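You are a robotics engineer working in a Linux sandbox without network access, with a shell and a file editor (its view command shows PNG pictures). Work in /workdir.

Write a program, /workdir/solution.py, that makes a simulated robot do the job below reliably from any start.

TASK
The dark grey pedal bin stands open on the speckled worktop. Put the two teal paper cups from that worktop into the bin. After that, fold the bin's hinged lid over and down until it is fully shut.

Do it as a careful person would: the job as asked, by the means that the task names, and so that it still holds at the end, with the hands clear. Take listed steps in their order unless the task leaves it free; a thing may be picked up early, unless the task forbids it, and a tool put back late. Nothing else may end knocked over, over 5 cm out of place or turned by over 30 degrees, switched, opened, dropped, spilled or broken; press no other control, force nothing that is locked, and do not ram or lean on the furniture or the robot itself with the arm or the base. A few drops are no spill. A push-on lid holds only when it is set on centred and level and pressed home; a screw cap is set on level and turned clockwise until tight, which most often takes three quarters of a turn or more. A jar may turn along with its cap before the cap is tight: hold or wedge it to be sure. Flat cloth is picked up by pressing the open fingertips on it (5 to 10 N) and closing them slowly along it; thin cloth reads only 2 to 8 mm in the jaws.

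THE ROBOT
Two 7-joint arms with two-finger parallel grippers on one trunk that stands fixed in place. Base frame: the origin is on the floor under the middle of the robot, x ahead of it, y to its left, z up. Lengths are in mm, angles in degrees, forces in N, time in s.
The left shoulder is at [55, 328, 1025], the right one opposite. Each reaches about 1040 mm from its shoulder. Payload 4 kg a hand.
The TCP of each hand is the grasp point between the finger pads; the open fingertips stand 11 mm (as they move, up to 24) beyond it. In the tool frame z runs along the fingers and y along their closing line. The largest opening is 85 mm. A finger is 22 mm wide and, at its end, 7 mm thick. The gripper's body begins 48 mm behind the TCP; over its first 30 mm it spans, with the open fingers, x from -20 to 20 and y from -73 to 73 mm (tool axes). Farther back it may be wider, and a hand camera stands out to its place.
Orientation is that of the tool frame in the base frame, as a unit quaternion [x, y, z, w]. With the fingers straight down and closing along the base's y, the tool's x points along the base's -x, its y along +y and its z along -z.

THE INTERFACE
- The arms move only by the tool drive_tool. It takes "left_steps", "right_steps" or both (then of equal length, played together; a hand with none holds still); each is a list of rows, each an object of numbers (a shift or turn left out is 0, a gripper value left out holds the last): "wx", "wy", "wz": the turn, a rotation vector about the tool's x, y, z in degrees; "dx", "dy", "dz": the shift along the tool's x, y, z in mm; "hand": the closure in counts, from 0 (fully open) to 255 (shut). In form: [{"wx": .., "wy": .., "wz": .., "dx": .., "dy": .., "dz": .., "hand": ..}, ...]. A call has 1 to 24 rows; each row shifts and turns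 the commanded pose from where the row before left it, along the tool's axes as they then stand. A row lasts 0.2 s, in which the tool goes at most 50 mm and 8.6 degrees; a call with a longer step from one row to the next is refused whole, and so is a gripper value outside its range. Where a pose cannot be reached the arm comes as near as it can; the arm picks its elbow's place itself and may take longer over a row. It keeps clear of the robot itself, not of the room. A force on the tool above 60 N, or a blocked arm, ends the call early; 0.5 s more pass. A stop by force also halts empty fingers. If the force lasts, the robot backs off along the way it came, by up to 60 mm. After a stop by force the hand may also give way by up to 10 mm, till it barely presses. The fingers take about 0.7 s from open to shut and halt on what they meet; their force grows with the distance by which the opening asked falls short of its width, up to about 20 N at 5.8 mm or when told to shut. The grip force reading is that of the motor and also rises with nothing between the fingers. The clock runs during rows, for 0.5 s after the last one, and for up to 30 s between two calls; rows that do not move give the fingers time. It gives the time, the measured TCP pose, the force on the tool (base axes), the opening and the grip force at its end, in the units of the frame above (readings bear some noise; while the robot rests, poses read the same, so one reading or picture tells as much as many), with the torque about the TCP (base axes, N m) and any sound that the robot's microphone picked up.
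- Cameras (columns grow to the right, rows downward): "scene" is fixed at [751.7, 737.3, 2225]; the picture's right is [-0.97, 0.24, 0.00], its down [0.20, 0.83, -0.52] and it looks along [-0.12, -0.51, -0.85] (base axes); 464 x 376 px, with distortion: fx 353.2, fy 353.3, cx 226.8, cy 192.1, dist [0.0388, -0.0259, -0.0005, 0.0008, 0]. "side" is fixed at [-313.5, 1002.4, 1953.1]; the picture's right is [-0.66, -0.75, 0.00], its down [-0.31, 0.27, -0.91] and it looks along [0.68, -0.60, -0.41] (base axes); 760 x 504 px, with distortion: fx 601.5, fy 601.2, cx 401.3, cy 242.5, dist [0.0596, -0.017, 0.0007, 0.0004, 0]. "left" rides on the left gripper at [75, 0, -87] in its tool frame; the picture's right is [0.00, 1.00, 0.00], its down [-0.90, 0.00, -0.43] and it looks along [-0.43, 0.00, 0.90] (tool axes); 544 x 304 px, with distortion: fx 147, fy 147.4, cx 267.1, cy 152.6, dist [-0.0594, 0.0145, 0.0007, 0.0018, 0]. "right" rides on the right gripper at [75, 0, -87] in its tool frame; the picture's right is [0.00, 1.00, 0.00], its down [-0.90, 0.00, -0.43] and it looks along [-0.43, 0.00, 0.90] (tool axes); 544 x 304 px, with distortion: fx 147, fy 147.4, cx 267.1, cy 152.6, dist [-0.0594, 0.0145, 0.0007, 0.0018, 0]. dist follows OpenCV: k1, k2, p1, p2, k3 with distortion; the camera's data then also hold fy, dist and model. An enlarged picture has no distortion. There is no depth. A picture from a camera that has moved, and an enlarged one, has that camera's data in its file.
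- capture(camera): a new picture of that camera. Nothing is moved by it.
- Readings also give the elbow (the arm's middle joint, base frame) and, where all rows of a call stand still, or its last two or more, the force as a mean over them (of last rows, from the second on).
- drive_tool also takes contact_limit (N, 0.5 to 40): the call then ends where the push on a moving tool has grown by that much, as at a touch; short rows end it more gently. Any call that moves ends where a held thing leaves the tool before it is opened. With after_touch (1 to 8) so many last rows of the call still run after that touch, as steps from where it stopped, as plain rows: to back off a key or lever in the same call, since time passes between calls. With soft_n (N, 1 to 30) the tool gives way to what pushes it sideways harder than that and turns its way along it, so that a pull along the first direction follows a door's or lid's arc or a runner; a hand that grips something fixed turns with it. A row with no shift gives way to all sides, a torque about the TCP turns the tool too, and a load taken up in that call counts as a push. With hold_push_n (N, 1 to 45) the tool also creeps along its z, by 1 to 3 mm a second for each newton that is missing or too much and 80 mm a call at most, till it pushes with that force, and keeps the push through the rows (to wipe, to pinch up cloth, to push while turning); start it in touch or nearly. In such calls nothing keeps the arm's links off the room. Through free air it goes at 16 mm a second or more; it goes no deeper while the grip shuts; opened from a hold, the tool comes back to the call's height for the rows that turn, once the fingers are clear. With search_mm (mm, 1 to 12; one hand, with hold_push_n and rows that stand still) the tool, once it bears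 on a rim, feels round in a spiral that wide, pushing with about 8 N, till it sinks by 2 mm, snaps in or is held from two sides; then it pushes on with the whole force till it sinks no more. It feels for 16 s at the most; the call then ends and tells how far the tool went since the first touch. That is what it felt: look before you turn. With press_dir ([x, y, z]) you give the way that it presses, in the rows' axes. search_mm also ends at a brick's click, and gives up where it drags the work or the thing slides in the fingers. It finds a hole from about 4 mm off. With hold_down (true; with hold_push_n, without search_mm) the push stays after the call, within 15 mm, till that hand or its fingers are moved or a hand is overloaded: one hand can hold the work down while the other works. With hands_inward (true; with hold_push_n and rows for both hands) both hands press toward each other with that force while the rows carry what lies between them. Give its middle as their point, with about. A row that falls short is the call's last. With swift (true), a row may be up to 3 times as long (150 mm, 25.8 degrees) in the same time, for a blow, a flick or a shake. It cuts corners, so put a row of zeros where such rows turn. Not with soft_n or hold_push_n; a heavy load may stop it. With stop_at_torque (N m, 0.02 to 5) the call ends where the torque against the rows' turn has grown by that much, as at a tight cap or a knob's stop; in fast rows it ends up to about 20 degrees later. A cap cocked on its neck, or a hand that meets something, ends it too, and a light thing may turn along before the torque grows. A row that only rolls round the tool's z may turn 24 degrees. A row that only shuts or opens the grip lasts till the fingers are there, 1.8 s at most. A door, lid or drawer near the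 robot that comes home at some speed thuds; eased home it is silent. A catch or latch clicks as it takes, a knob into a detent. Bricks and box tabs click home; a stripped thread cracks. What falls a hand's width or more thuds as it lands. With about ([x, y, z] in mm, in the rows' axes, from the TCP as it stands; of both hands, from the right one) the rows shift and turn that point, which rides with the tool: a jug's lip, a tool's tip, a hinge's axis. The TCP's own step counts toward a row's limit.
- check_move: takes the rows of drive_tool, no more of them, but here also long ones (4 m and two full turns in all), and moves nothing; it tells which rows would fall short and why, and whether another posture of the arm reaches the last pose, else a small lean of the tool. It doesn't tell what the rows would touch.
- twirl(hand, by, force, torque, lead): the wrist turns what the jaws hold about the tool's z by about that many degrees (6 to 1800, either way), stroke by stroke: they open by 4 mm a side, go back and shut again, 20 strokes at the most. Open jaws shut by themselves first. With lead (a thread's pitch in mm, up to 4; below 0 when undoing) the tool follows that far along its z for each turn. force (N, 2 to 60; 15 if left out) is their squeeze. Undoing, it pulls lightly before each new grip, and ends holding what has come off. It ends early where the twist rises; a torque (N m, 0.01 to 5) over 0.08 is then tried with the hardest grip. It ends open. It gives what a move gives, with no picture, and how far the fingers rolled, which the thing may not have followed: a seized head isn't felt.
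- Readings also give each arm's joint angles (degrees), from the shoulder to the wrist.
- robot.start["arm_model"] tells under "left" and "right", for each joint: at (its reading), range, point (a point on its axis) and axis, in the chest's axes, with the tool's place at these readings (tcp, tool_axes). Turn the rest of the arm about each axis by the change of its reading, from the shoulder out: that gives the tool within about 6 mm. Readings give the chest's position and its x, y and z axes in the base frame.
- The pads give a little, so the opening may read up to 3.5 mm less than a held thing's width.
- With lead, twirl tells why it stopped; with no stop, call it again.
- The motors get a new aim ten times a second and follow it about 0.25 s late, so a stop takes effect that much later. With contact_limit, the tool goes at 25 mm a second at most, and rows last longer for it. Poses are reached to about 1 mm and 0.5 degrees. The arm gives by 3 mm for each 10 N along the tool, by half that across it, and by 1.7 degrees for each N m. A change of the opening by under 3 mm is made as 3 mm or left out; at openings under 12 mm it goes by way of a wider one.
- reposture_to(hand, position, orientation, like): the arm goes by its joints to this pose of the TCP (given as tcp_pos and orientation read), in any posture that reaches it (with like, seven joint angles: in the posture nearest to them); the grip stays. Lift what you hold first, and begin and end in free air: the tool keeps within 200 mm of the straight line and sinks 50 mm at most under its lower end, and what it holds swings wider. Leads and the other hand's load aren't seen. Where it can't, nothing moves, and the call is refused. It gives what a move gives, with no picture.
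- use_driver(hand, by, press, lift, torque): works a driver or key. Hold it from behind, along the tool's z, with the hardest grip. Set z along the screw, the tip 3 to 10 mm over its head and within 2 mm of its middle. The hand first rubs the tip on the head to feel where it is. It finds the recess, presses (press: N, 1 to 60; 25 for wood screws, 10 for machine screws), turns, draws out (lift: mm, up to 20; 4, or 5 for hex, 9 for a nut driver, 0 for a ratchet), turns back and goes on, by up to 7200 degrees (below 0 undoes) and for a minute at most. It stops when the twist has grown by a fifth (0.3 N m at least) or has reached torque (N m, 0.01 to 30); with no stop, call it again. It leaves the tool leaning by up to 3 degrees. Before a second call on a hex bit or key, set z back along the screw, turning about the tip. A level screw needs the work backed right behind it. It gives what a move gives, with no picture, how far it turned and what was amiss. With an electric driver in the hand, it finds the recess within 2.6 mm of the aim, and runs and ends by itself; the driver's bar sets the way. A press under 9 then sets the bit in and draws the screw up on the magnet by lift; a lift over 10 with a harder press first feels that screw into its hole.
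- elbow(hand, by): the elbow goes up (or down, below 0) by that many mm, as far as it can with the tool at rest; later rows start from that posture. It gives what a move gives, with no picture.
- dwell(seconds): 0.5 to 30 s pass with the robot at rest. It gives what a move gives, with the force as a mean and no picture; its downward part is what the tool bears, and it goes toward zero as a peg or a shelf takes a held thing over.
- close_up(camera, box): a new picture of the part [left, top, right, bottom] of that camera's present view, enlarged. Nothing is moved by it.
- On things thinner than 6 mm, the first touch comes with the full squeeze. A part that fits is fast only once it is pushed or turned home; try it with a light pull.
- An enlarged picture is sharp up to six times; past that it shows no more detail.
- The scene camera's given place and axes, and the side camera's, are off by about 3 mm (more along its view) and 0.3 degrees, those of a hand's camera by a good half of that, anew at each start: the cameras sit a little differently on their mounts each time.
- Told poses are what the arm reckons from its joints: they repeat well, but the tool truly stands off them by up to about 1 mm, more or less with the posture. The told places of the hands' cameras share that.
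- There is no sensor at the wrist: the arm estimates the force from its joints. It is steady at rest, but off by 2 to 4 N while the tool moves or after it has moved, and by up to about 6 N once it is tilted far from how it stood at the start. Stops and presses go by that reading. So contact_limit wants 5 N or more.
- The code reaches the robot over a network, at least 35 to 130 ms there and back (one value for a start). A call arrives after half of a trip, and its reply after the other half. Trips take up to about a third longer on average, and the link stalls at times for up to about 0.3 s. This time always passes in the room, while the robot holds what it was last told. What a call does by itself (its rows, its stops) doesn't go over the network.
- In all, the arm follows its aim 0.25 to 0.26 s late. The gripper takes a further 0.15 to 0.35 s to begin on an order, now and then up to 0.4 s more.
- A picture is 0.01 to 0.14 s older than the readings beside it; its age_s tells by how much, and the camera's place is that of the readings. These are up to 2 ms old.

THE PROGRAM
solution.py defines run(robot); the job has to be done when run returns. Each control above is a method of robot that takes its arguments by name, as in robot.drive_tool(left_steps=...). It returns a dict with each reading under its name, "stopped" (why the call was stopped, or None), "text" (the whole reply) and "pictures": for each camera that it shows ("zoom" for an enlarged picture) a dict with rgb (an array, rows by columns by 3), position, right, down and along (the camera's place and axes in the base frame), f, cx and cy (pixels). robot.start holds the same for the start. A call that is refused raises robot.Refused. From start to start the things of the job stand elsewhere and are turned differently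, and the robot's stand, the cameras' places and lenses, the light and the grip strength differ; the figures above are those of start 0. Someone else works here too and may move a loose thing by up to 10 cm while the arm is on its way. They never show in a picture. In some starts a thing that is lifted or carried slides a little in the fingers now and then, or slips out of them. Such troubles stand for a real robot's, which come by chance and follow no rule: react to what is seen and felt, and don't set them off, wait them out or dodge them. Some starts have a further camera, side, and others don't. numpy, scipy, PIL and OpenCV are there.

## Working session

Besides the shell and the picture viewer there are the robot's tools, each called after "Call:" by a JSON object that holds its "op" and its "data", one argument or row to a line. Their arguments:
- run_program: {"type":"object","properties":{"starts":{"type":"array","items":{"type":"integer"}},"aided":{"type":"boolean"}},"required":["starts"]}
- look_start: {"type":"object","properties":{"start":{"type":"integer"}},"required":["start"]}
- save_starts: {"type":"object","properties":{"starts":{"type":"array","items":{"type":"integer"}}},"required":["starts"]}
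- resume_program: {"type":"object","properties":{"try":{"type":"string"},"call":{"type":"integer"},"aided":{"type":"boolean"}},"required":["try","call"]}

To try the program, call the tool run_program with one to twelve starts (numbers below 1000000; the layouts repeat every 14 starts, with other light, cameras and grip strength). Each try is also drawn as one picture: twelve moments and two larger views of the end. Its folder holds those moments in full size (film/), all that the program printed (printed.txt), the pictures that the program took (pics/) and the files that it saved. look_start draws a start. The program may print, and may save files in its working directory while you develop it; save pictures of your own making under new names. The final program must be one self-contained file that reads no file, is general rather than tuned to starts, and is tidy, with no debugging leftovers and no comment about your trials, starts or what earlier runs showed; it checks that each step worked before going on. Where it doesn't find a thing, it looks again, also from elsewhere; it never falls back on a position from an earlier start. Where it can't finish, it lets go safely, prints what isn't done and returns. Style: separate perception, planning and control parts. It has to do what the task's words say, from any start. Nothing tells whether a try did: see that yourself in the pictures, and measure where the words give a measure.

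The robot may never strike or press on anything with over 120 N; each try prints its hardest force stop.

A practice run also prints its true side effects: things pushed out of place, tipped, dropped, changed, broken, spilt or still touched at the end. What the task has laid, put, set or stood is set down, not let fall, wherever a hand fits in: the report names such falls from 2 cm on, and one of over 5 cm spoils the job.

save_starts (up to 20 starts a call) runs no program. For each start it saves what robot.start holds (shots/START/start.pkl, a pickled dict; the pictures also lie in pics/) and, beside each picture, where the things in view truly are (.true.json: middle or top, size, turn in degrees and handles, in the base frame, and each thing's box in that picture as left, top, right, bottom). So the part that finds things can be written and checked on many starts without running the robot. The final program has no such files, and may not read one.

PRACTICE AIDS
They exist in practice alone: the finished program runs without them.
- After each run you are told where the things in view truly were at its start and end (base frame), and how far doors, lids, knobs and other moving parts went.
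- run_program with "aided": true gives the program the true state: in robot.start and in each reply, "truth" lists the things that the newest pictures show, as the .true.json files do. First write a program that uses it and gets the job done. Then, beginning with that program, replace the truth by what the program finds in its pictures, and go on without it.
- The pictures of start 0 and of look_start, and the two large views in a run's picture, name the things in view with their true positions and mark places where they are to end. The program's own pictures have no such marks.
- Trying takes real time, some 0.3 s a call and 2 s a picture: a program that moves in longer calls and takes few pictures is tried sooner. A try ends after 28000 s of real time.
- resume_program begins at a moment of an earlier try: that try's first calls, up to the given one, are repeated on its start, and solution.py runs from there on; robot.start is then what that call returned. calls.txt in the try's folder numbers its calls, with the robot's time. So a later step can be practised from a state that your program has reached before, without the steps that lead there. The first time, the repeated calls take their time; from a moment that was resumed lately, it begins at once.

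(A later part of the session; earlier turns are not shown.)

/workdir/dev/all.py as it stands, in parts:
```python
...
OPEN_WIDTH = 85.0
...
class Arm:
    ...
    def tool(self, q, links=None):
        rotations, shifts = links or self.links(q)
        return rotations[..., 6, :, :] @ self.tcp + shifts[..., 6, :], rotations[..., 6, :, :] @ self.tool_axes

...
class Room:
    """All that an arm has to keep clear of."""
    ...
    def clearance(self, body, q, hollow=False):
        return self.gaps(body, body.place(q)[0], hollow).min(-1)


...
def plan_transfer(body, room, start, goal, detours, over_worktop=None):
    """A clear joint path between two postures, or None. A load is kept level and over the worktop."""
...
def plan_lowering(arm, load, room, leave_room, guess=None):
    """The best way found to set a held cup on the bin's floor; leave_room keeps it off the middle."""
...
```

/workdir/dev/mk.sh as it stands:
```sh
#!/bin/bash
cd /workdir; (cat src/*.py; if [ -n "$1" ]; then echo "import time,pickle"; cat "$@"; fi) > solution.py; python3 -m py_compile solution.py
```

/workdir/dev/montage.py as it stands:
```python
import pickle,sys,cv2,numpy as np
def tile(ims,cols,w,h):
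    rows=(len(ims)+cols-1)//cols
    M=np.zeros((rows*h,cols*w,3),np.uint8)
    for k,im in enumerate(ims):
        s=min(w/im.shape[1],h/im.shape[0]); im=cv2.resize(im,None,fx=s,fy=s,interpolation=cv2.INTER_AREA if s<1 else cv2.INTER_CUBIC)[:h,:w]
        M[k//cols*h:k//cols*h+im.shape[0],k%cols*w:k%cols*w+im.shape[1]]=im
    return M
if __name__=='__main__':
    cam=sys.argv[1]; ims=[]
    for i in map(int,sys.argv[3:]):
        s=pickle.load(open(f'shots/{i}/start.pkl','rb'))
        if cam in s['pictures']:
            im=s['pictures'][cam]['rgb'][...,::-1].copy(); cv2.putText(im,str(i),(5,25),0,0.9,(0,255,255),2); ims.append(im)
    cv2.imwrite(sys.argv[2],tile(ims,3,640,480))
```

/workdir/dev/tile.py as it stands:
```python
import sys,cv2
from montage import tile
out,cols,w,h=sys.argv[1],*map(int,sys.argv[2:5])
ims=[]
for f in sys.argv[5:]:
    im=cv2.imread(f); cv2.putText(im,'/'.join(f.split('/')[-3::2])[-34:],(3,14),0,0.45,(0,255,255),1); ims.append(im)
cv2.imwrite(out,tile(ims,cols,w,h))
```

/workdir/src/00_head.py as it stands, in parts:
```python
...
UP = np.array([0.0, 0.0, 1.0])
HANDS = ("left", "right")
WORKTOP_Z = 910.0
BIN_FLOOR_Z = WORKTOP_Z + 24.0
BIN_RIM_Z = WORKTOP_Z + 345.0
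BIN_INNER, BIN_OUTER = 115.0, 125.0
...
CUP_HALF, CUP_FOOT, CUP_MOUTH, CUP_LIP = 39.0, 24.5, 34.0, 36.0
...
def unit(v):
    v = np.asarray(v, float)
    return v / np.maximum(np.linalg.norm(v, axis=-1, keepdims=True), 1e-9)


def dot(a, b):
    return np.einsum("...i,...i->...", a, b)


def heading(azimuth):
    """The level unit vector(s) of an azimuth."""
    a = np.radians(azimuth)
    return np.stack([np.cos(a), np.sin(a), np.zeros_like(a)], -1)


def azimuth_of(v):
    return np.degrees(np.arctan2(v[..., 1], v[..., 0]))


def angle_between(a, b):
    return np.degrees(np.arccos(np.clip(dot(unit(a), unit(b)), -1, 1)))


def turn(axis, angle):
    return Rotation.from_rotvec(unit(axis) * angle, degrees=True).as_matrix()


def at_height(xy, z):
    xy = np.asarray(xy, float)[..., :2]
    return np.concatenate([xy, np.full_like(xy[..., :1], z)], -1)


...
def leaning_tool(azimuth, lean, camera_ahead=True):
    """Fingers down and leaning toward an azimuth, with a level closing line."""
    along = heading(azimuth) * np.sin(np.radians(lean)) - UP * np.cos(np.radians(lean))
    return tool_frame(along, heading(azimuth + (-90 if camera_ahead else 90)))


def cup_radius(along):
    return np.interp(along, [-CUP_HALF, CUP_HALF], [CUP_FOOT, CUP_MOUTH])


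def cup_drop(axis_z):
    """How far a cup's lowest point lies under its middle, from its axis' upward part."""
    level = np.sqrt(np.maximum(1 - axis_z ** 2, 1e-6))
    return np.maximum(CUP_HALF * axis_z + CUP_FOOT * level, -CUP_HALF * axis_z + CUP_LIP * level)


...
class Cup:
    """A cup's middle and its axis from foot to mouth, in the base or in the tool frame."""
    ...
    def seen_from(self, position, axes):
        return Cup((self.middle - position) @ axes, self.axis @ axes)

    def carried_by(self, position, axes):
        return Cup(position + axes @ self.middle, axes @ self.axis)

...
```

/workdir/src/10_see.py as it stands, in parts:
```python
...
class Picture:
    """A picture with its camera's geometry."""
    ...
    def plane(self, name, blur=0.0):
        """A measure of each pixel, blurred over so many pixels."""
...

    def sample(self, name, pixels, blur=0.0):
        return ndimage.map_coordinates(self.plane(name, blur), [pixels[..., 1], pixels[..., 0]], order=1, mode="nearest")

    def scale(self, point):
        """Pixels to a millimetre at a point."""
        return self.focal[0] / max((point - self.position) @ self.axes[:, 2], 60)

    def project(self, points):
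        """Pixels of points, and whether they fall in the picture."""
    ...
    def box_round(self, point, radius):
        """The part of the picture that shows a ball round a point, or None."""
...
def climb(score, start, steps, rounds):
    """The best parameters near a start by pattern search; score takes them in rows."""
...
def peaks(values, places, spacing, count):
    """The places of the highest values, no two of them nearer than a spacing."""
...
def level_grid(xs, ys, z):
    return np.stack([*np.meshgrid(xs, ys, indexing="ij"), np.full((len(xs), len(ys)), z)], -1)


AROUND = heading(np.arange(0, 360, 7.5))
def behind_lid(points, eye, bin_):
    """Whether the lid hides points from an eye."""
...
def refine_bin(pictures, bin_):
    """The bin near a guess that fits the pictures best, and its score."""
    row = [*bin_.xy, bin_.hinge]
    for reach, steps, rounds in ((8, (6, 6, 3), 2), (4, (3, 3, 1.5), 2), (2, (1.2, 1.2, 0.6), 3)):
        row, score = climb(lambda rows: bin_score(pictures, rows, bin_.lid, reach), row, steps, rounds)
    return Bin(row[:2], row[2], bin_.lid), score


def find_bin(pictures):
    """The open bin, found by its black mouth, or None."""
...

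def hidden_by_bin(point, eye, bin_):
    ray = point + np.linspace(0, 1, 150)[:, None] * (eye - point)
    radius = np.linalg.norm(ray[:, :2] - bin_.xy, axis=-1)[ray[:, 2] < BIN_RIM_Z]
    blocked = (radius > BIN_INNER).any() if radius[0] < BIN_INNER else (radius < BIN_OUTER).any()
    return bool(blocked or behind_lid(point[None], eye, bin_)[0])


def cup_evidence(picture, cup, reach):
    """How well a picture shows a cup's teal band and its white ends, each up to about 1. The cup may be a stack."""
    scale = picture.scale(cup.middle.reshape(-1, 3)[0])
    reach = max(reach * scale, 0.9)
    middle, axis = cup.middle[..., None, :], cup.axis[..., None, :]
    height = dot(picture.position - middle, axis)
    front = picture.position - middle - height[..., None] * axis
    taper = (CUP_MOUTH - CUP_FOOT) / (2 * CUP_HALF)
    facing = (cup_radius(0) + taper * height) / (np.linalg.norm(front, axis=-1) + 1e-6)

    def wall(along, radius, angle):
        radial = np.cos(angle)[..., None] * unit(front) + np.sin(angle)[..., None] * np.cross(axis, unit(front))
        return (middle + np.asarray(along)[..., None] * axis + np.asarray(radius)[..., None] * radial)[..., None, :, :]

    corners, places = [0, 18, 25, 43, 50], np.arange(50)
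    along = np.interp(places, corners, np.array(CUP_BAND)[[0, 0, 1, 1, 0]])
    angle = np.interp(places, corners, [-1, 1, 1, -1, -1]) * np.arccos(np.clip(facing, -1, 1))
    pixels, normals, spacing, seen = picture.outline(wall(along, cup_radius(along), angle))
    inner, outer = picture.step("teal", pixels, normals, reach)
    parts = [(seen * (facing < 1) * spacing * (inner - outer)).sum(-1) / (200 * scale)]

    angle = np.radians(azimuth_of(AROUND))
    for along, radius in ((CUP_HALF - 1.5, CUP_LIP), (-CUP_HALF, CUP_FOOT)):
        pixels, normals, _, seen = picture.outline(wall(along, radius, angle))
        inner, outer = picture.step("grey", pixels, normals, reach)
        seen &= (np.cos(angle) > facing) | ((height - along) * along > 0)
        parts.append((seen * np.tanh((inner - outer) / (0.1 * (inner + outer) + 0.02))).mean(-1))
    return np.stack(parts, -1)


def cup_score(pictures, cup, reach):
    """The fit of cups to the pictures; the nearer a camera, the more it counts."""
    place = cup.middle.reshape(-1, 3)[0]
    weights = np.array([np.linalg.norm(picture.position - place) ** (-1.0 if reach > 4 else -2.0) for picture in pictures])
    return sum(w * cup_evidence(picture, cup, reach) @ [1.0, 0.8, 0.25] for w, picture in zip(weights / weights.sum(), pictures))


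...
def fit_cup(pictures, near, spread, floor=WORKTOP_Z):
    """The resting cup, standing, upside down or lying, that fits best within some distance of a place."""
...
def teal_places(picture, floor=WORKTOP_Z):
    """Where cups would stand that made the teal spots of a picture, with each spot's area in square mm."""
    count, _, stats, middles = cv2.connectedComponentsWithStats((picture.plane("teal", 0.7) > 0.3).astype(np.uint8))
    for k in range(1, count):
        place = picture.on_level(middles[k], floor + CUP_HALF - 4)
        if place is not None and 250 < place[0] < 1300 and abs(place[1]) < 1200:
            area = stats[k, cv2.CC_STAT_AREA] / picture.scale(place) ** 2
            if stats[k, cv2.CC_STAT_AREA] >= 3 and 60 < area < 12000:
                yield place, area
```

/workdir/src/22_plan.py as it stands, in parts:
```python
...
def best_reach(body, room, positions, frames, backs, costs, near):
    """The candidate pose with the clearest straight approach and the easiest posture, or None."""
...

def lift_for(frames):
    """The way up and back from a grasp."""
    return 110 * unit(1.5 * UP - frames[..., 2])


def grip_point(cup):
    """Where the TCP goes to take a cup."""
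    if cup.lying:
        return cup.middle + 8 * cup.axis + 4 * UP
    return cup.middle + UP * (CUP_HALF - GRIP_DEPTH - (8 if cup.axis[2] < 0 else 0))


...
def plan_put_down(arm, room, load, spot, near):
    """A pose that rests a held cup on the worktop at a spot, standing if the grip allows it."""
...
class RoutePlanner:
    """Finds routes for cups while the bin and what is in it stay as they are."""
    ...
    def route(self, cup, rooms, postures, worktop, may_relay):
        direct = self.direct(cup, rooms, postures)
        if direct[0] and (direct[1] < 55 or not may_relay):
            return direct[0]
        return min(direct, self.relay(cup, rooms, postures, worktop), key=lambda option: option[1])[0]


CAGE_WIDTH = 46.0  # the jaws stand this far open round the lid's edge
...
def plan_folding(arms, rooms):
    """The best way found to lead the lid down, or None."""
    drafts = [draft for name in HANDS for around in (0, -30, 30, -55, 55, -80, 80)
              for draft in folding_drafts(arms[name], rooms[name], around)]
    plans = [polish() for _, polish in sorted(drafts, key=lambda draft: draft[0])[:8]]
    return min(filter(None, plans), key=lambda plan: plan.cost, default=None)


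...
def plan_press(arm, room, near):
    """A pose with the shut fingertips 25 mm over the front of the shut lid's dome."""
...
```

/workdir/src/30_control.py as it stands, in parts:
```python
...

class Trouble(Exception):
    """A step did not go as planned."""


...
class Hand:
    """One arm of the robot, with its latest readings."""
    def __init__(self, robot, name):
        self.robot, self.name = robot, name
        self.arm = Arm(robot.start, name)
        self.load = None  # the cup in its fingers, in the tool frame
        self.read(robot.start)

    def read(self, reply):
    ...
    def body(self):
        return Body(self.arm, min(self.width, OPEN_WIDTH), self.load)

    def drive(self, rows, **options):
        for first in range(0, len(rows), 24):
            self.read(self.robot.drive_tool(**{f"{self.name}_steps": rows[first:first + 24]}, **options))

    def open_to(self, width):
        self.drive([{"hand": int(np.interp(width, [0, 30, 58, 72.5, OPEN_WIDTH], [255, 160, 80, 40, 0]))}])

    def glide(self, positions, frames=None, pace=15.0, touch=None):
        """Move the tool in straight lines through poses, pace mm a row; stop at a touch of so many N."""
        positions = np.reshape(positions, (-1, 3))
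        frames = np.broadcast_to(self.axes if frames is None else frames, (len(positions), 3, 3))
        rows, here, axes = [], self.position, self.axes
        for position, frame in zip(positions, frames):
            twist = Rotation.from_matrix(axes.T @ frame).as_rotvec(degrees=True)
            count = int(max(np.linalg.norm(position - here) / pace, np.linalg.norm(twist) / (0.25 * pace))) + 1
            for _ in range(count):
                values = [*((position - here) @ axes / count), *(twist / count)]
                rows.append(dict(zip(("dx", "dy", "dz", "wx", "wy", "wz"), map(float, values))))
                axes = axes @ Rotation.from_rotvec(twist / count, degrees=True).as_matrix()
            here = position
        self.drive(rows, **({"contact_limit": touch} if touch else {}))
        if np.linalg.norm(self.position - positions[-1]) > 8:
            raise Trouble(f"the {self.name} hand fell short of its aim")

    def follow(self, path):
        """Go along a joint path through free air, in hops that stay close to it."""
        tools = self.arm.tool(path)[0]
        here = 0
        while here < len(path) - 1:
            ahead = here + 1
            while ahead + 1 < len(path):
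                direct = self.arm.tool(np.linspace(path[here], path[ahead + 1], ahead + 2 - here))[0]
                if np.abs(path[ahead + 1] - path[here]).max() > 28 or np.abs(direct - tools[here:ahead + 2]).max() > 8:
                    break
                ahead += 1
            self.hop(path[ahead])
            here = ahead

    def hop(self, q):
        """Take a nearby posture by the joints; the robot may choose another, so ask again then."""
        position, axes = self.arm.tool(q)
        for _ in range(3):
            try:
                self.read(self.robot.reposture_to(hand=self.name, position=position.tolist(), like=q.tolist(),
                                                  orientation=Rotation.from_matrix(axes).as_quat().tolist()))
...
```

```bash
cd /workdir && cat > src/12_see.py <<'E'


def fit_held_cup(pictures, load, position, axes):
    """How a held cup sits in the jaws now, in which it may have slid or swung, and the fit's score."""
    def slid(rows):
        swing = Rotation.from_rotvec(rows[..., 2:] * [0, 1, 0], degrees=True)
        return Cup(swing.apply(load.middle) + rows[..., :1] * [1, 0, 0] + rows[..., 1:2] * [0, 0, 1], swing.apply(load.axis))

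    def score(rows, reach):
        return cup_score(pictures, slid(rows).carried_by(position, axes), reach) - 0.002 * np.abs(rows).sum(-1)

    rows = np.array(list(itertools.product(range(-12, 13, 4), range(-8, 25, 4), range(-40, 41, 10))), float)
    fits = []
    for row in [np.zeros(3), *peaks(score(rows, 4), rows, 15, 3)]:
        for reach in (3, 1.5):
            row, value = climb(lambda rows: score(rows, reach), row, [reach / 2, reach / 2, reach], 2)
        fits.append((slid(row), value))
    return max(fits, key=lambda fit: fit[1])


def covers_cup(picture, cup, pixels):
    """Which pixels show a cup."""
    front = np.cross(cup.axis, [0.6, 0.8, 0.01])
    radial = AROUND[:, :1] * unit(front) + AROUND[:, 1:2] * unit(np.cross(cup.axis, front))
    points = np.concatenate([cup.middle + side * (CUP_HALF + 5) * cup.axis + (radius + 9) * radial
                             for side, radius in ((1, CUP_LIP), (-1, CUP_FOOT))])
    mask = np.zeros((picture.height, picture.width), np.uint8)
    cv2.fillConvexPoly(mask, cv2.convexHull(np.round(picture.project(points)[0]).astype(np.int32)), 1)
    return ndimage.map_coordinates(mask, [pixels[..., 1], pixels[..., 0]], order=0) > 0


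class Worktop:
    """Where the speckled worktop is bare, and how high other things on it may stand."""

    CELL = 10.0

    def __init__(self, pictures, bin_, cups):
        self.cells = level_grid(np.arange(200, 1300, self.CELL), np.arange(-1100, 1100, self.CELL), WORKTOP_Z)
        voxels = self.cells[:, :, None] + np.arange(16)[:, None] * self.CELL * UP
        seen, clear = np.zeros((2, *voxels.shape[:-1]), bool)
        for picture in pictures:
            pixels, inside = picture.project(voxels)
            inside[inside] = ~hidden_by_bin(voxels[inside], picture.position, bin_)
            shown = pixels[inside]
            seen |= inside
            clear[inside] |= (picture.sample("speckle", shown) > 0.5) | np.any([covers_cup(picture, cup, shown) for cup in cups], 0)
        from_bin = np.linalg.norm(self.cells[..., :2] - bin_.xy, axis=-1)
        parts, _ = ndimage.label(ndimage.binary_opening(clear[..., 0], iterations=2))
        known = (from_bin > BIN_OUTER + 25) & (from_bin < BIN_OUTER + 60)
        known |= np.any([np.linalg.norm(self.cells - cup.middle, axis=-1) < 60 for cup in cups], 0)
        self.bare = np.isin(parts, parts[known]) & (parts > 0)
        extent = np.zeros(self.bare.shape, np.uint8)
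        corners = np.argwhere(self.bare | (from_bin < BIN_OUTER))[:, ::-1]
        cv2.fillConvexPoly(extent, cv2.convexHull(corners.astype(np.int32)), 1)
        self.insets = self.CELL * (ndimage.distance_transform_edt(extent) - ndimage.distance_transform_edt(1 - extent))
        standing = np.logical_and.accumulate(seen & ~clear, axis=-1) & ((self.insets > 25) & (from_bin > BIN_OUTER + 12))[..., None]
        standing = ndimage.binary_opening(standing, np.ones((2, 2, 2)))
        standing[0, 0, 0] = True
        self.distances = self.CELL * ndimage.distance_transform_edt(~standing)

    def lookup(self, table, points):
        index = (points[..., :table.ndim] - self.cells[0, 0, :table.ndim]) / self.CELL
        return ndimage.map_coordinates(table, np.moveaxis(index[None], -1, 0), order=1, mode="nearest")[0]

    def free_points(self):
        """Places with room to stand a cup."""
        return self.cells[ndimage.distance_transform_edt(self.bare) * self.CELL >= 50][:, :2]

    def inset(self, points):
        """How far places lie inside the worktop's edge."""
        return self.lookup(self.insets, points)

    def clutter(self, points):
        """How far points are from the other things on the worktop."""
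        return self.lookup(self.distances, points) + np.maximum(points[..., 2] - WORKTOP_Z - 15 * self.CELL, 0)


class Eyes:
    """Takes the pictures and makes out the things in them."""

    def __init__(self, robot):
        self.robot = robot
        self.cameras = [camera for camera in (*HANDS, "scene", "side") if camera in robot.start["pictures"]]

    def views(self, cameras=None):
        return [Picture(self.robot.capture(camera=camera)["pictures"][camera], camera) for camera in cameras or self.cameras]

    def close_ups(self, views, point, radius, bin_=None, most=3):
        """Enlarged pictures round a point, from the nearest views in which the bin does not hide it."""
        views = [view for view in views if view.box_round(point, radius) and not (bin_ and hidden_by_bin(point, view.position, bin_))]
        views.sort(key=lambda view: np.linalg.norm(view.position - point))
        return [Picture(self.robot.close_up(camera=view.camera, box=view.box_round(point, radius))["pictures"]["zoom"], view.camera)
                for view in views[:most]]

    def cups(self, views, bin_):
        """The cups on the worktop, and the close-ups that showed them."""
        spots = [spot for view in views for spot in teal_places(view) if np.linalg.norm(spot[0][:2] - bin_.xy) > BIN_OUTER + 10]
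        support = [sum(min(area, 1500) for other, area in spots if np.linalg.norm(other - place) < 50) for place, _ in spots]
        fits, pictures = [], []
        for place in peaks(support, np.array([place for place, _ in spots]), 55, 5) if spots else ():
            zooms = self.close_ups(views, place, 170, bin_)
            cup, score = fit_cup(zooms, place, 32) if zooms else (None, 0)
            if score > 0.3 and is_teal_cup(zooms, cup) and all(np.linalg.norm(cup.middle - other.middle) > 45 for other, _ in fits):
                fits.append((cup, score))
                pictures += zooms
        return [cup for cup, _ in sorted(fits, key=lambda fit: -fit[1])], pictures
E
python3 - <<'E'
s=open('/workdir/src/10_see.py').read()
a=s.index("def hidden_by_bin"); b=s.index("def cup_evidence")
s=s[:a]+'''def hidden_by_bin(points, eye, bin_):
    """Whether the bin or its lid hides points outside it from an eye."""
    toward = eye - points
    below_rim = np.clip((BIN_RIM_Z - points[..., 2]) / np.maximum(toward[..., 2], 1e-6), 0, 1)
    offset, toward = points[..., :2] - bin_.xy, toward[..., :2]
    nearest = offset + np.clip(-dot(offset, toward) / dot(toward, toward), 0, below_rim)[..., None] * toward
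    return (np.linalg.norm(nearest, axis=-1) < BIN_OUTER + 6) | behind_lid(points[None], eye, bin_)[0]


'''+s[b:]
s=s.replace('''    def sample(self, name''','''    def speckle(self):
        """One where the picture shows fine light grain without direction, as the worktop has, else zero."""
        down, right = np.gradient(np.log(self.plane("grey", 1.0) + 0.1))
        a, b, c = (cv2.GaussianBlur(v, (0, 0), 3.0) for v in (down * down, right * right, down * right))
        spread = np.hypot(a - b, 2 * c)
        weak, strong = np.sqrt(np.maximum(a + b - spread, 0)), np.sqrt(a + b + spread)
        grain = (strong < 2.2 * weak) & (self.plane("grey", 2.0) > 0.45)
        usual = np.percentile(weak[grain], 75) if grain.any() else np.inf
        return cv2.medianBlur((grain & (weak > 0.42 * usual) & (strong < 3 * usual)).astype(np.uint8), 9)

    def sample(self, name''')
s=s.replace('''            area = stats[k, cv2.CC_STAT_AREA] / picture.scale(place) ** 2
''','''            area = stats[k, cv2.CC_STAT_AREA] / picture.scale(place) ** 2
            place = place + 22 * heading(azimuth_of(place - picture.position))
''')
s+='''

def is_teal_cup(pictures, cup):
    """Whether some picture shows a fitted cup's band and some its lip."""
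    band, lip, _ = np.max([cup_evidence(picture, cup, 2.5) for picture in pictures], 0)
    return band > 0.1 and lip > 0.15
'''
open('/workdir/src/10_see.py','w').write(s)
s=open('/workdir/src/00_head.py').read()
s=s.replace("return Cup(position + axes @ self.middle, axes @ self.axis)","return Cup(position + self.middle @ axes.T, self.axis @ axes.T)")
open('/workdir/src/00_head.py','w').write(s)

s=open('/workdir/src/30_control.py').read()
s=s.replace('''        self.read(robot.start)
''','''        self.trail = []  # the poses by which it came here from free air
        self.read(robot.start)
''')
a=s.index("    def open_to("); b=s.index("    def follow(")
s=s[:a]+'''    def open_to(self, width):
        self.drive([{"hand": int(np.clip(round(3 * (OPEN_WIDTH - width)), 0, 255))}])

    @property
    def gripping(self):
        return self.squeeze > 0.8 and self.width > 25

    def grip(self, diameter):
        """Shut on a soft thing, little by little, till it is held gently."""
        for width in np.arange(diameter - 8, diameter - 30, -3.5):
            self.open_to(width)
            if self.squeeze > GRIP_FORCE:
                return
        raise Trouble("the jaws shut on nothing")

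    def glide(self, positions, frames=None, pace=15.0, touch=None):
        """Move the tool in straight lines through poses, pace mm a row; stop at a touch of so many N."""
        positions = np.reshape(positions, (-1, 3))
        frames = np.broadcast_to(self.axes if frames is None else frames, (len(positions), 3, 3))
        rows, here, axes = [], self.position, self.axes
        for position, frame in zip(positions, frames):
            twist = Rotation.from_matrix(axes.T @ frame).as_rotvec(degrees=True)
            count = int(max(np.linalg.norm(position - here) / pace, np.linalg.norm(twist) / (0.25 * pace))) + 1
            for _ in range(count):
                values = [*((position - here) @ axes / count), *(twist / count)]
                rows.append(dict(zip(("dx", "dy", "dz", "wx", "wy", "wz"), map(float, values))))
                axes = axes @ Rotation.from_rotvec(twist / count, degrees=True).as_matrix()
            here = position
        self.drive(rows, **({"contact_limit": touch} if touch else {}))
        if np.linalg.norm(self.position - positions[-1]) > 8:
            raise Trouble(f"the {self.name} hand fell short of its aim")

    def feel_toward(self, positions, frames=None, touch=TOUCH):
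        """Glide slowly into a tight place and remember the way."""
        positions = np.reshape(positions, (-1, 3))
        frames = np.broadcast_to(self.axes if frames is None else frames, (len(positions), 3, 3))
        self.trail = [*(self.trail or [(self.position, self.axes)]), *zip(positions, frames)]
        self.glide(positions, frames, pace=5.0, touch=touch)

    def back_out(self, keep=0):
        """Go back along the remembered way, but for so many of its first poses."""
        if self.trail:
            positions, frames = map(np.array, zip(*self.trail))
            legs = np.diff(positions, axis=0)
            shares = np.clip(dot(self.position - positions[:-1], legs) / (dot(legs, legs) + 1e-6), 0, 1)
            misses = np.linalg.norm(positions[:-1] + shares[:, None] * legs - self.position, axis=-1)
            way = np.arange(np.argmin(misses), keep - 1, -1)
            if len(way):
                self.glide(positions[way], frames[way], pace=9.0)
            self.trail = self.trail[:keep + 1] if keep else []

'''+s[b:]
s=s.replace('''class Trouble(Exception):''','''GRIP_FORCE = 3.0
TOUCH = 12.0


class Trouble(Exception):''').replace("=====\n\n\nGRIP_FORCE","=====\n\nGRIP_FORCE")
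open('/workdir/src/30_control.py','w').write(s)
E
cat > src/40_job.py <<'E'


CUP_COUNT = 2
LOOKOUTS = ((340, -340), (620, -620), (110, -520), (520, -110))  # y of the left and the right hand


class Job:
    """The steps of the job, and what is known of the room."""

    def __init__(self, robot):
        self.robot = robot
        self.eyes = Eyes(robot)
        self.hands = {name: Hand(robot, name) for name in HANDS}
        self.arms = {name: hand.arm for name, hand in self.hands.items()}
        self.homes = {}
        self.bin = self.worktop = self.route = None
        self.cups, self.binned = [], []
        self.relays = 0
        self.shut = False

    # ---- moving through free air ----

    def room(self, hand, cups=None):
        other = self.hands[HANDS[1 - HANDS.index(hand.name)]]
        clutter = self.worktop.clutter if self.worktop else None
        return Room(self.bin, self.cups if cups is None else cups, clutter, (other.body.place(other.q)[0], other.body.radii))

    def air(self, hand):
        """The room for travelling: high over the worktop, and close to the trunk while the bin is unknown."""
        def clutter(points):
            return np.minimum(points[..., 2] - WORKTOP_Z - 110, 460 - points[..., 0] if self.bin is None else np.inf)
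        return replace(self.room(hand), clutter=clutter)

    def travel(self, hand, goal):
        if np.abs(goal - hand.q).max() < 0.5:
            return
        homes = [self.homes[hand.name]] if hand.name in self.homes else []
        path = plan_transfer(hand.body, self.air(hand), hand.q, goal, homes, self.worktop and self.worktop.inset)
        if path is None:
            raise Trouble(f"the {hand.name} arm finds no clear way")
        hand.follow(path)

    def go_to_lookouts(self, ys):
        for hand, y in sorted(zip(self.hands.values(), ys), key=lambda pair: -abs(pair[1])):
            lookout = plan_lookout(hand.body, self.air(hand), y, self.homes.get(hand.name, hand.q))
            if lookout is not None and np.linalg.norm(lookout.position - hand.position) > 5:
                self.homes.setdefault(hand.name, lookout.hover)
                self.travel(hand, lookout.hover)

    # ---- looking ----

    def survey(self):
        """Find the bin and the cups outside it, from further places if the first does not show them."""
        missing = CUP_COUNT - len(self.binned)
        for ys in LOOKOUTS:
            self.go_to_lookouts(ys)
            views = self.eyes.views()
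            self.bin = find_bin(views) or self.bin
            if self.bin is not None:
                cups, pictures = self.eyes.cups(views, self.bin)
                self.cups = cups[:missing]
                if self.cups:
                    between_them = (self.bin.xy + np.mean([cup.middle[:2] for cup in self.cups], 0)) / 2
                    pictures += self.eyes.close_ups(views, at_height(between_them, WORKTOP_Z), 260)
                    self.worktop = Worktop(pictures, self.bin, self.cups)
                    self.go_to_lookouts(LOOKOUTS[0])
                    return
        raise Trouble("no bin is to be seen" if self.bin is None else "no cup is to be seen on the worktop")

    def look_at_bin(self):
        """Measure the bin afresh and tell how far that shifted it."""
        views = self.eyes.views()
        fits = [refine_bin(views, bin_) for bin_ in (self.bin, find_bin(views)) if bin_ is not None]
        before, self.bin = self.bin, max(fits, key=lambda fit: fit[1])[0]
        return np.linalg.norm(self.bin.pivot - before.pivot) + np.linalg.norm(self.bin.xy - before.xy)

    def look_at_cup(self, hand, cup):
        """The cup as the hand's camera shows it now; it has to be about where it was."""
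        pictures = self.eyes.close_ups(self.eyes.views([hand.name]), cup.middle, 70)
        seen, score = fit_cup(pictures, cup.middle, 16) if pictures else (None, 0)
        if score < 0.3 or np.linalg.norm(seen.middle - cup.middle) > 20:
            raise Trouble("the cup is no longer where it was")
        return seen

    def look_at_load(self, hand):
        """Make sure that the cup is still held, and see how it sits."""
        if not hand.gripping:
            raise Trouble("the cup has slipped out")
        pictures = self.eyes.close_ups(self.eyes.views([hand.name]), hand.load.carried_by(hand.position, hand.axes).middle, 70)
        load, score = fit_held_cup(pictures, hand.load, hand.position, hand.axes)
        if score > 0.3:
            hand.load = load

    # ---- the cups ----

    def planner(self):
        return RoutePlanner(self.arms, self.homes, Room(self.bin, self.binned), not self.binned)

    def fetch(self):
        """Pick up the cup with the easiest route."""
        self.survey()
        planner = self.planner()
        postures = {name: hand.q for name, hand in self.hands.items()}
        for cup in sorted(self.cups, key=lambda cup: np.linalg.norm(cup.middle[:2] - self.arms[planner.fillers[0]].shoulder[:2])):
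            others = [other for other in self.cups if other is not cup]
            rooms = {name: self.room(hand, others) for name, hand in self.hands.items()}
            self.route = planner.route(cup, rooms, postures, self.worktop, self.relays < 2)
            if self.route:
                self.pick(self.hands[self.route.grasp.arm.name], cup, self.route.grasp)
                self.cups = others
                return
        raise Trouble("no cup can be reached")

    def pick(self, hand, cup, grasp):
        hand.open_to(OPEN_WIDTH)
        self.travel(hand, grasp.hover)
        axes = grasp.axes
        for share in (0.45, 0.0):
            seen = self.look_at_cup(hand, cup)
            if seen.lying != cup.lying:
                raise Trouble("the cup rests otherwise than it seemed")
            if cup.lying:
                axes = turn(UP, azimuth_of(seen.axis) - azimuth_of(cup.axis)) @ axes
            cup = seen
            hand.feel_toward(grip_point(cup) + share * grasp.back, axes)
        hand.grip(2 * cup_radius((grip_point(cup) - cup.middle) @ cup.axis))
        hand.load = cup.seen_from(hand.position, hand.axes)
        hand.back_out()

    def deliver(self, hand):
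        self.look_at_load(hand)
        if self.route.lowering is not None:
            self.put_in_bin(hand)
        else:
            self.put_on_worktop(hand)

    def put_on_worktop(self, hand):
        room = self.room(hand)
        put = plan_put_down(hand.arm, room, hand.load, self.route.spot, hand.q)
        if put is None:
            raise Trouble("the cup cannot be set down")
        self.travel(hand, put.hover)
        self.look_at_load(hand)
        cup = hand.load.carried_by(put.position, put.axes)
        hand.feel_toward(put.position + UP * (WORKTOP_Z + 1 + cup_drop(cup.axis[2]) - cup.middle[2]), put.axes)
        self.cups.append(self.let_go(hand))
        self.relays += 1
        hand.back_out()

    def let_go(self, hand):
        cup, hand.load = hand.load.carried_by(hand.position, hand.axes), None
        hand.open_to(OPEN_WIDTH)
        return cup

    def lowering_for(self, hand, guess):
        """A way down into the bin for the cup as it is held now."""
        room = replace(self.room(hand, self.binned), clutter=None)
        for start in (guess, None):
            lowering = plan_lowering(hand.arm, hand.load, room, not self.binned, start)
            if lowering.possible:
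                return lowering
        raise Trouble("the cup cannot be lowered into the bin as it is held")

    def put_in_bin(self, hand):
        lowering = self.lowering_for(hand, self.route.lowering.path)
        self.travel(hand, lowering.path[0])
        self.look_at_bin()
        self.look_at_load(hand)
        lowering = self.lowering_for(hand, lowering.path)
        self.travel(hand, lowering.path[0])
        positions, frames = hand.arm.tool(lowering.path)
        for part in np.array_split(np.arange(1, len(positions)), 4):
            hand.feel_toward(positions[part], frames[part])
            self.note(hand, lowering, part[-1])
        cup = self.let_go(hand)
        self.binned.append(cup)
        self.relays = 0
        hand.back_out(keep=10)
        self.look_into_bin(hand)
        hand.back_out()
        self.look_into_bin(hand)

    def note(self, hand, lowering, k):
        pass

    def look_into_bin(self, hand):
        self.eyes.close_ups(self.eyes.views([hand.name]), at_height(self.bin.xy, BIN_FLOOR_Z + 30), 130)

    # ---- the lid ----

    def fold_lid(self):
        self.go_to_lookouts(LOOKOUTS[0])
        self.look_at_bin()
        folding = plan_folding(self.arms, {name: self.room(hand) for name, hand in self.hands.items()})
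        if folding is None:
            raise Trouble("no hand can reach the lid")
        hand = self.hands[folding.arm.name]
        hand.open_to(CAGE_WIDTH)
        self.travel(hand, folding.path[0])
        self.look_at_bin()
        positions, frames = hand.arm.tool(folding.path)
        for part in np.array_split(np.arange(1, len(positions)), 6):
            hand.glide(positions[part], frames[part], pace=5.0, touch=20)
            self.eyes.views([hand.name, "scene"])
        self.bin = replace(self.bin, lid=0.0)
        self.press_lid(hand)
        self.go_to_lookouts(LOOKOUTS[0])
        self.eyes.views()
        self.shut = True

    def press_lid(self, hand):
        hand.open_to(0.0)
        press = plan_press(hand.arm, self.room(hand), hand.q)
        self.travel(hand, press.hover)
        try:
            hand.feel_toward(press.position - 35 * UP, press.axes, touch=8)
        except Stopped as stop:
            print(stop)
        print("press", hand.position - press.position)
        hand.back_out()

    # ---- the whole ----

    def step(self):
        loaded = [hand for hand in self.hands.values() if hand.load is not None]
        if loaded:
            self.deliver(loaded[0])
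        elif len(self.binned) < CUP_COUNT:
            self.fetch()
        else:
            self.fold_lid()

    def recover(self):
        for hand in self.hands.values():
            if hand.load is not None and not hand.gripping:
                hand.load = None
            if hand.load is None and hand.trail:
                hand.open_to(OPEN_WIDTH)
            hand.back_out()


def run(robot):
    job = Job(robot)
    troubles = 0
    while not job.shut and troubles < 3:
        try:
            job.step()
        except Trouble as trouble:
            print(trouble)
            troubles += 1
            job.recover()
E
python3 - <<'E'
s=open('/workdir/src/22_plan.py').read()
s=s.replace('''def lift_for(frames):''','''def plan_lookout(body, room, y, near):
    """A pose near the trunk, at about some y, from which the hand's camera overlooks the worktop."""
    shifts = np.array([0, 70, 150]) * np.sign(y)
    positions = np.array([[395 - 0.2 * abs(shift), y + shift, 1400] for shift in shifts])
    frames = np.array([leaning_tool(-0.045 * position[1], 55) for position in positions])
    return best_reach(body, replace(room, clutter=None), positions, frames, 0 * UP, 0.15 * np.abs(shifts), near)


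def lift_for(frames):''')
open('/workdir/src/22_plan.py','w').write(s)
E
cat > dev/trace.py <<'E'
np.set_printoptions(precision=1,suppress=True,linewidth=170)
_T0=time.time()
def _wrap(cls,name,after):
    f=getattr(cls,name) if not isinstance(cls,dict) else cls[name]
    def g(*a,**k):
        t=time.process_time(); r=f(*a,**k); s=after(r,*a)
        if s is not None: print(f'[{_N[0]}] {name} {time.process_time()-t:.1f}s',s,flush=True)
        return r
    if isinstance(cls,dict): cls[name]=g
    else: setattr(cls,name,g)
_N=[0]
class _Counter:
    def __init__(s,r): s.r=r; s.start=r.start; s.Refused=r.Refused
    def __getattr__(s,n):
        def f(**k):
            _N[0]+=1; r=getattr(s.r,n)(**k)
            if 'heard' in r.get('text',''): print(f'[{_N[0]}]',[l for l in r['text'].split('\n') if 'heard' in l])
            return r
        return f
_c=lambda c:f'{c.middle} {np.round(c.axis,2).tolist()}'
G=globals()
_wrap(Job,'survey',lambda r,j:f'bin {j.bin.xy} {j.bin.hinge:.1f} cups {[c.middle[:2].round(1).tolist()+[round(float(c.axis[2]),1)] for c in j.cups]}')
_wrap(Job,'look_at_bin',lambda r,j:f'{j.bin.xy} {j.bin.hinge:.1f} lid {j.bin.lid:.0f}')
_wrap(Job,'look_at_cup',lambda r,*a:_c(r))
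_wrap(G,'fit_held_cup',lambda r,p,l,*a:f'{r[0].middle-l.middle} {angle_between(r[0].axis,l.axis):.0f}deg score {r[1]:.2f}')
_wrap(RoutePlanner,'route',lambda r,*a:r and f'{r.grasp.arm.name} lean {angle_between(r.grasp.axes[:,2],-UP):.0f} cost {r.grasp.cost:.0f} spot {r.spot}')
_wrap(Job,'lowering_for',lambda r,*a:f'clr {r.clearance:.1f} fall {r.fall:.1f} tilt {r.tilt:.0f}')
_wrap(Hand,'grip',lambda r,h,*a:f'w {h.width} f {h.squeeze}')
_wrap(G,'plan_folding',lambda r,*a:r and f'{r.arm.name} {r.cost:.0f}')
if hasattr(Job,'note'): Job.note=lambda j,h,l,k: print('   dq',h.q-l.path[k],'clr',Room(j.bin,j.binned).clearance(h.body,h.q,True).round(1),h.squeeze)
_run=run
def run(robot):
    _run(_Counter(robot)); print('real',round(time.time()-_T0),'cpu',round(time.process_time()))
E
dev/mk.sh dev/trace.py
```

```text
(no output)
```

Call:
{"op": "run_program", "data": {
  "starts": [12,9],
  "aided": true
}}

```text
start 12: the program ran to its end; ended at 121 s after 98 calls; force stops 0; side effects: none; picture: runs/013_start12/film.png
truly, at the start (base frame, mm): spare paper cup middle [452.0, 155.0, 949.0], turned 89.0 degrees; pedal bin middle [604.0, -316.0, 1082.0], turned -91.0 degrees; spare paper cup middle [563.0, 59.0, 949.0], turned -117.0 degrees; pedal bin lid middle [752.0, -320.0, 1384.0], turned to 94.0 degrees (shut 0.0, open 94.0); pedal middle [454.0, -312.0, 949.0], turned to -0.0 degrees (shut 0.0, open 6.0)
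truly, at the end (base frame, mm): spare paper cup middle [452.0, 155.0, 949.0], turned 89.0 degrees; pedal bin middle [604.0, -316.0, 1082.0], turned -91.0 degrees; spare paper cup middle [563.0, 59.0, 949.0], turned -117.0 degrees; pedal bin lid middle [752.0, -320.0, 1384.0], turned to 94.0 degrees (shut 0.0, open 94.0); top right studio unit drawer middle [626.0, 199.0, 779.0], slid to 0.0 (shut 0.0, open 475.0)
truly, parts that move: pedal bin lid turns from 0 (shut) to 94 (open) degrees: 94 at the start, 94 to 94 on the way, 94 at the end; pedal turns from 0 (shut) to 6 (open) degrees: -0 at the start, -0 to -0 on the way, -0 at the end; top right studio unit drawer slides from 0 (shut) to 475 (open) mm: 0 at the start, 0 to 0 on the way, 0 at the end; second right studio unit drawer slides from 0 (shut) to 475 (open) mm: 0 at the start, 0 to 0 on the way, 0 at the end
[28] survey 6.4s bin [ 604.7 -314.3] -1.2 cups [[452.9, 159.9, 1.0], [565.5, 65.5, 1.0]]
[28] route 4.4s right lean 10 cost 10 spot None
[35] look_at_cup 0.3s [452.5 157.3 949. ] [-0.0, 0.0, 1.0]
[38] look_at_cup 0.4s [440.9 145.9 939.9] [0.79, 0.59, 0.15]
the cup rests otherwise than it seemed
[57] survey 5.8s bin [ 605.  -314.3] -1.1 cups [[452.3, 159.7, 1.0], [565.3, 66.1, 1.0]]
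[57] route 4.9s right lean 10 cost 10 spot None
[64] look_at_cup 0.4s [452.9 157.5 949. ] [-0.0, 0.0, 1.0]
[67] look_at_cup 0.4s [440.3 146.9 939.9] [0.84, 0.52, 0.15]
the cup rests otherwise than it seemed
[86] survey 6.1s bin [ 604.7 -314.3] -1.3 cups [[452.6, 159.4, 1.0], [564.4, 63.1, 1.0]]
[86] route 5.1s right lean 10 cost 10 spot None
[93] look_at_cup 0.4s [452.6 157.4 949. ] [-0.0, 0.0, 1.0]
[96] look_at_cup 0.4s [435.6 152.2 939.9] [0.72, 0.68, 0.15]
the cup rests otherwise than it seemed
real 133 cpu 36

start 9: the program ran to its end; ended at 205 s after 151 calls; force stops 0; side effects: spare paper cup was let fall 2 cm into its place; picture: runs/013_start9/film.png
truly, at the start (base frame, mm): spare paper cup middle [649.0, 667.0, 949.0], turned -117.0 degrees; pedal bin middle [680.0, 130.0, 1082.0], turned -11.0 degrees; spare paper cup middle [653.0, 433.0, 949.0], turned 78.0 degrees; pedal bin lid middle [707.0, 275.0, 1384.0], turned to 94.0 degrees (shut 0.0, open 94.0)
truly, at the end (base frame, mm): spare paper cup middle [649.0, 667.0, 949.0], turned -117.0 degrees; pedal bin middle [680.0, 130.0, 1082.0], turned -10.0 degrees; pedal bin lid middle [707.0, 275.0, 1384.0], turned to 94.0 degrees (shut 0.0, open 94.0); top right studio unit drawer middle [776.0, 649.0, 779.0], slid to 0.0 (shut 0.0, open 475.0); used mixing tub middle [1035.0, 780.0, 964.0], turned -90.0 degrees
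truly, parts that move: pedal bin lid turns from 0 (shut) to 94 (open) degrees: 94 at the start, 94 to 94 on the way, 94 at the end; pedal turns from 0 (shut) to 6 (open) degrees: -0 at the start, -0 to -0 on the way, -0 at the end; top right studio unit drawer slides from 0 (shut) to 475 (open) mm: 0 at the start, 0 to 0 on the way, 0 at the end; second right studio unit drawer slides from 0 (shut) to 475 (open) mm: 0 at the start, 0 to 0 on the way, 0 at the end
[26] survey 5.9s bin [683.  131.8] 80.7 cups [[658.2, 433.6, 1.0], [655.6, 668.6, 1.0]]
[26] route 5.7s left lean 20 cost 8 spot None
[33] look_at_cup 0.3s [655.8 433.6 949. ] [0.0, 0.0, 1.0]
[36] look_at_cup 0.4s [655.4 433.6 949. ] [0.0, 0.0, 1.0]
[38] grip 0.0s w 58.8 f 4.5
[41] fit_held_cup 0.3s [-14.6   0.    8.3] 3deg score 0.41
[41] lowering_for 0.3s clr 17.8 fall 2.2 tilt 9
[52] look_at_bin 2.7s [682.7 132.4] 80.0 lid 94
[54] fit_held_cup 0.3s [-8.6  0.   4.6] 10deg score 0.54
[54] lowering_for 0.2s clr 22.4 fall 2.0 tilt 6
   dq [-0.  -0.3  1.2 -0.1 -1.3  0.7  0.2] clr 56.2 3.4
   dq [ 0.2 -0.5  2.   0.1 -1.6  0.3  0.3] clr 31.7 3.5
   dq [ 0.7 -0.7  2.6  0.3 -1.8  0.5  0.5] clr 30.1 3.6
   dq [ 0.3 -0.2  1.2  0.3 -0.8  0.2  0.4] clr 21.5 3.2
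[85] survey 4.2s bin [683.3 131.8] 80.9 cups [[655.9, 668.6, 1.0]]
[85] route 5.7s left lean 20 cost 9 spot None
[92] look_at_cup 0.3s [650.3 668.  949. ] [0.0, -0.0, 1.0]
the cup is no longer where it was
[112] survey 4.5s bin [683.3 131.8] 80.7 cups [[655.8, 668.6, 1.0]]
[112] route 6.1s left lean 20 cost 9 spot None
[119] look_at_cup 0.2s [650.2 668.  949. ] [0.0, -0.0, 1.0]
the cup is no longer where it was
[139] survey 3.8s bin [683.3 131.8] 80.9 cups [[655.4, 668.3, 1.0]]
[139] route 4.9s left lean 20 cost 9 spot None
[146] look_at_cup 0.3s [650.4 668.1 949. ] [0.0, -0.0, 1.0]
[149] look_at_cup 0.4s [655.6 663.5 939.9] [0.41, 0.9, 0.15]
the cup rests otherwise than it seemed
real 218 cpu 49
```

```bash
cd /workdir && ls runs/013_start9/pics/*.png | xargs -n1 basename | tr '\n' ' '; ls runs/013_start12/pics/*.png | xargs -n1 basename | tr '\n' ' '; cd dev; cat > v.py <<'E'
import sys,glob,os,subprocess
d=glob.glob(f'/workdir/runs/{sys.argv[1]}')[0]; a,b=int(sys.argv[2]),int(sys.argv[3]); pat=sys.argv[4] if len(sys.argv)>4 else '*'
fs=[f for f in sorted(glob.glob(f'{d}/pics/{pat}.png')) if a<=int(os.path.basename(f).split('_')[0])<=b]
n=len(fs); cols=3 if n<=9 else 4
subprocess.run(['python3','/workdir/dev/tile.py','/workdir/dev/m.png',str(cols),'480','290']+fs)
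E
python3 v.py 013_start9 20 90 '*zoom'
```

```text
000_left.png 000_right.png 000_scene.png 000_side.png 017_left.png 018_right.png 019_scene.png 020_side.png 021_zoom.png 022_zoom.png 023_zoom.png 024_zoom.png 025_zoom.png 026_zoom.png 027_zoom.png 028_zoom.png 030_zoom.png 038_left.png 039_zoom.png 041_left.png 042_zoom.png 048_left.png 049_zoom.png 059_left.png 060_right.png 061_scene.png 062_side.png 063_left.png 064_zoom.png 080_left.png 081_zoom.png 085_left.png 086_zoom.png 093_left.png 094_right.png 095_scene.png 096_side.png 097_zoom.png 098_zoom.png 099_zoom.png 100_zoom.png 101_zoom.png 102_zoom.png 109_left.png 110_zoom.png 113_left.png 114_zoom.png 123_left.png 124_right.png 125_scene.png 126_side.png 127_zoom.png 128_zoom.png 129_zoom.png 130_zoom.png 131_zoom.png 132_zoom.png 139_left.png 140_zoom.png 143_left.png 144_zoom.png 153_left.png 154_right.png 155_scene.png 156_side.png 157_zoom.png 158_zoom.png 159_zoom.png 160_zoom.png 161_zoom.png 162_zoom.png 169_left.png 170_zoom.png 172_left.png 173_zoom.png 000_left.png 000_right.png 000_scene.png 000_side.png 020_left.png 021_right.png 022_scene.png 023_side.png 024_zoom.png 025_zoom.png 026_zoom.png 027_zoom.png 028_zoom.png 029_zoom.png 030_zoom.png 032_zoom.png 033_zoom.png 041_right.png 042_zoom.png 044_right.png 045_zoom.png 054_left.png 055_right.png 056_scene.png 057_side.png 058_zoom.png 059_zoom.png 060_zoom.png 061_zoom.png 062_zoom.png 063_zoom.png 064_zoom.png 066_zoom.png 067_zoom.png 075_right.png 076_zoom.png 079_right.png 080_zoom.png 088_left.png 089_right.png 090_scene.png 091_side.png 092_zoom.png 093_zoom.png 094_zoom.png 095_zoom.png 096_zoom.png 097_zoom.png 098_zoom.png 100_zoom.png 101_zoom.png 109_right.png 110_zoom.png 112_right.png 113_zoom.png 
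```

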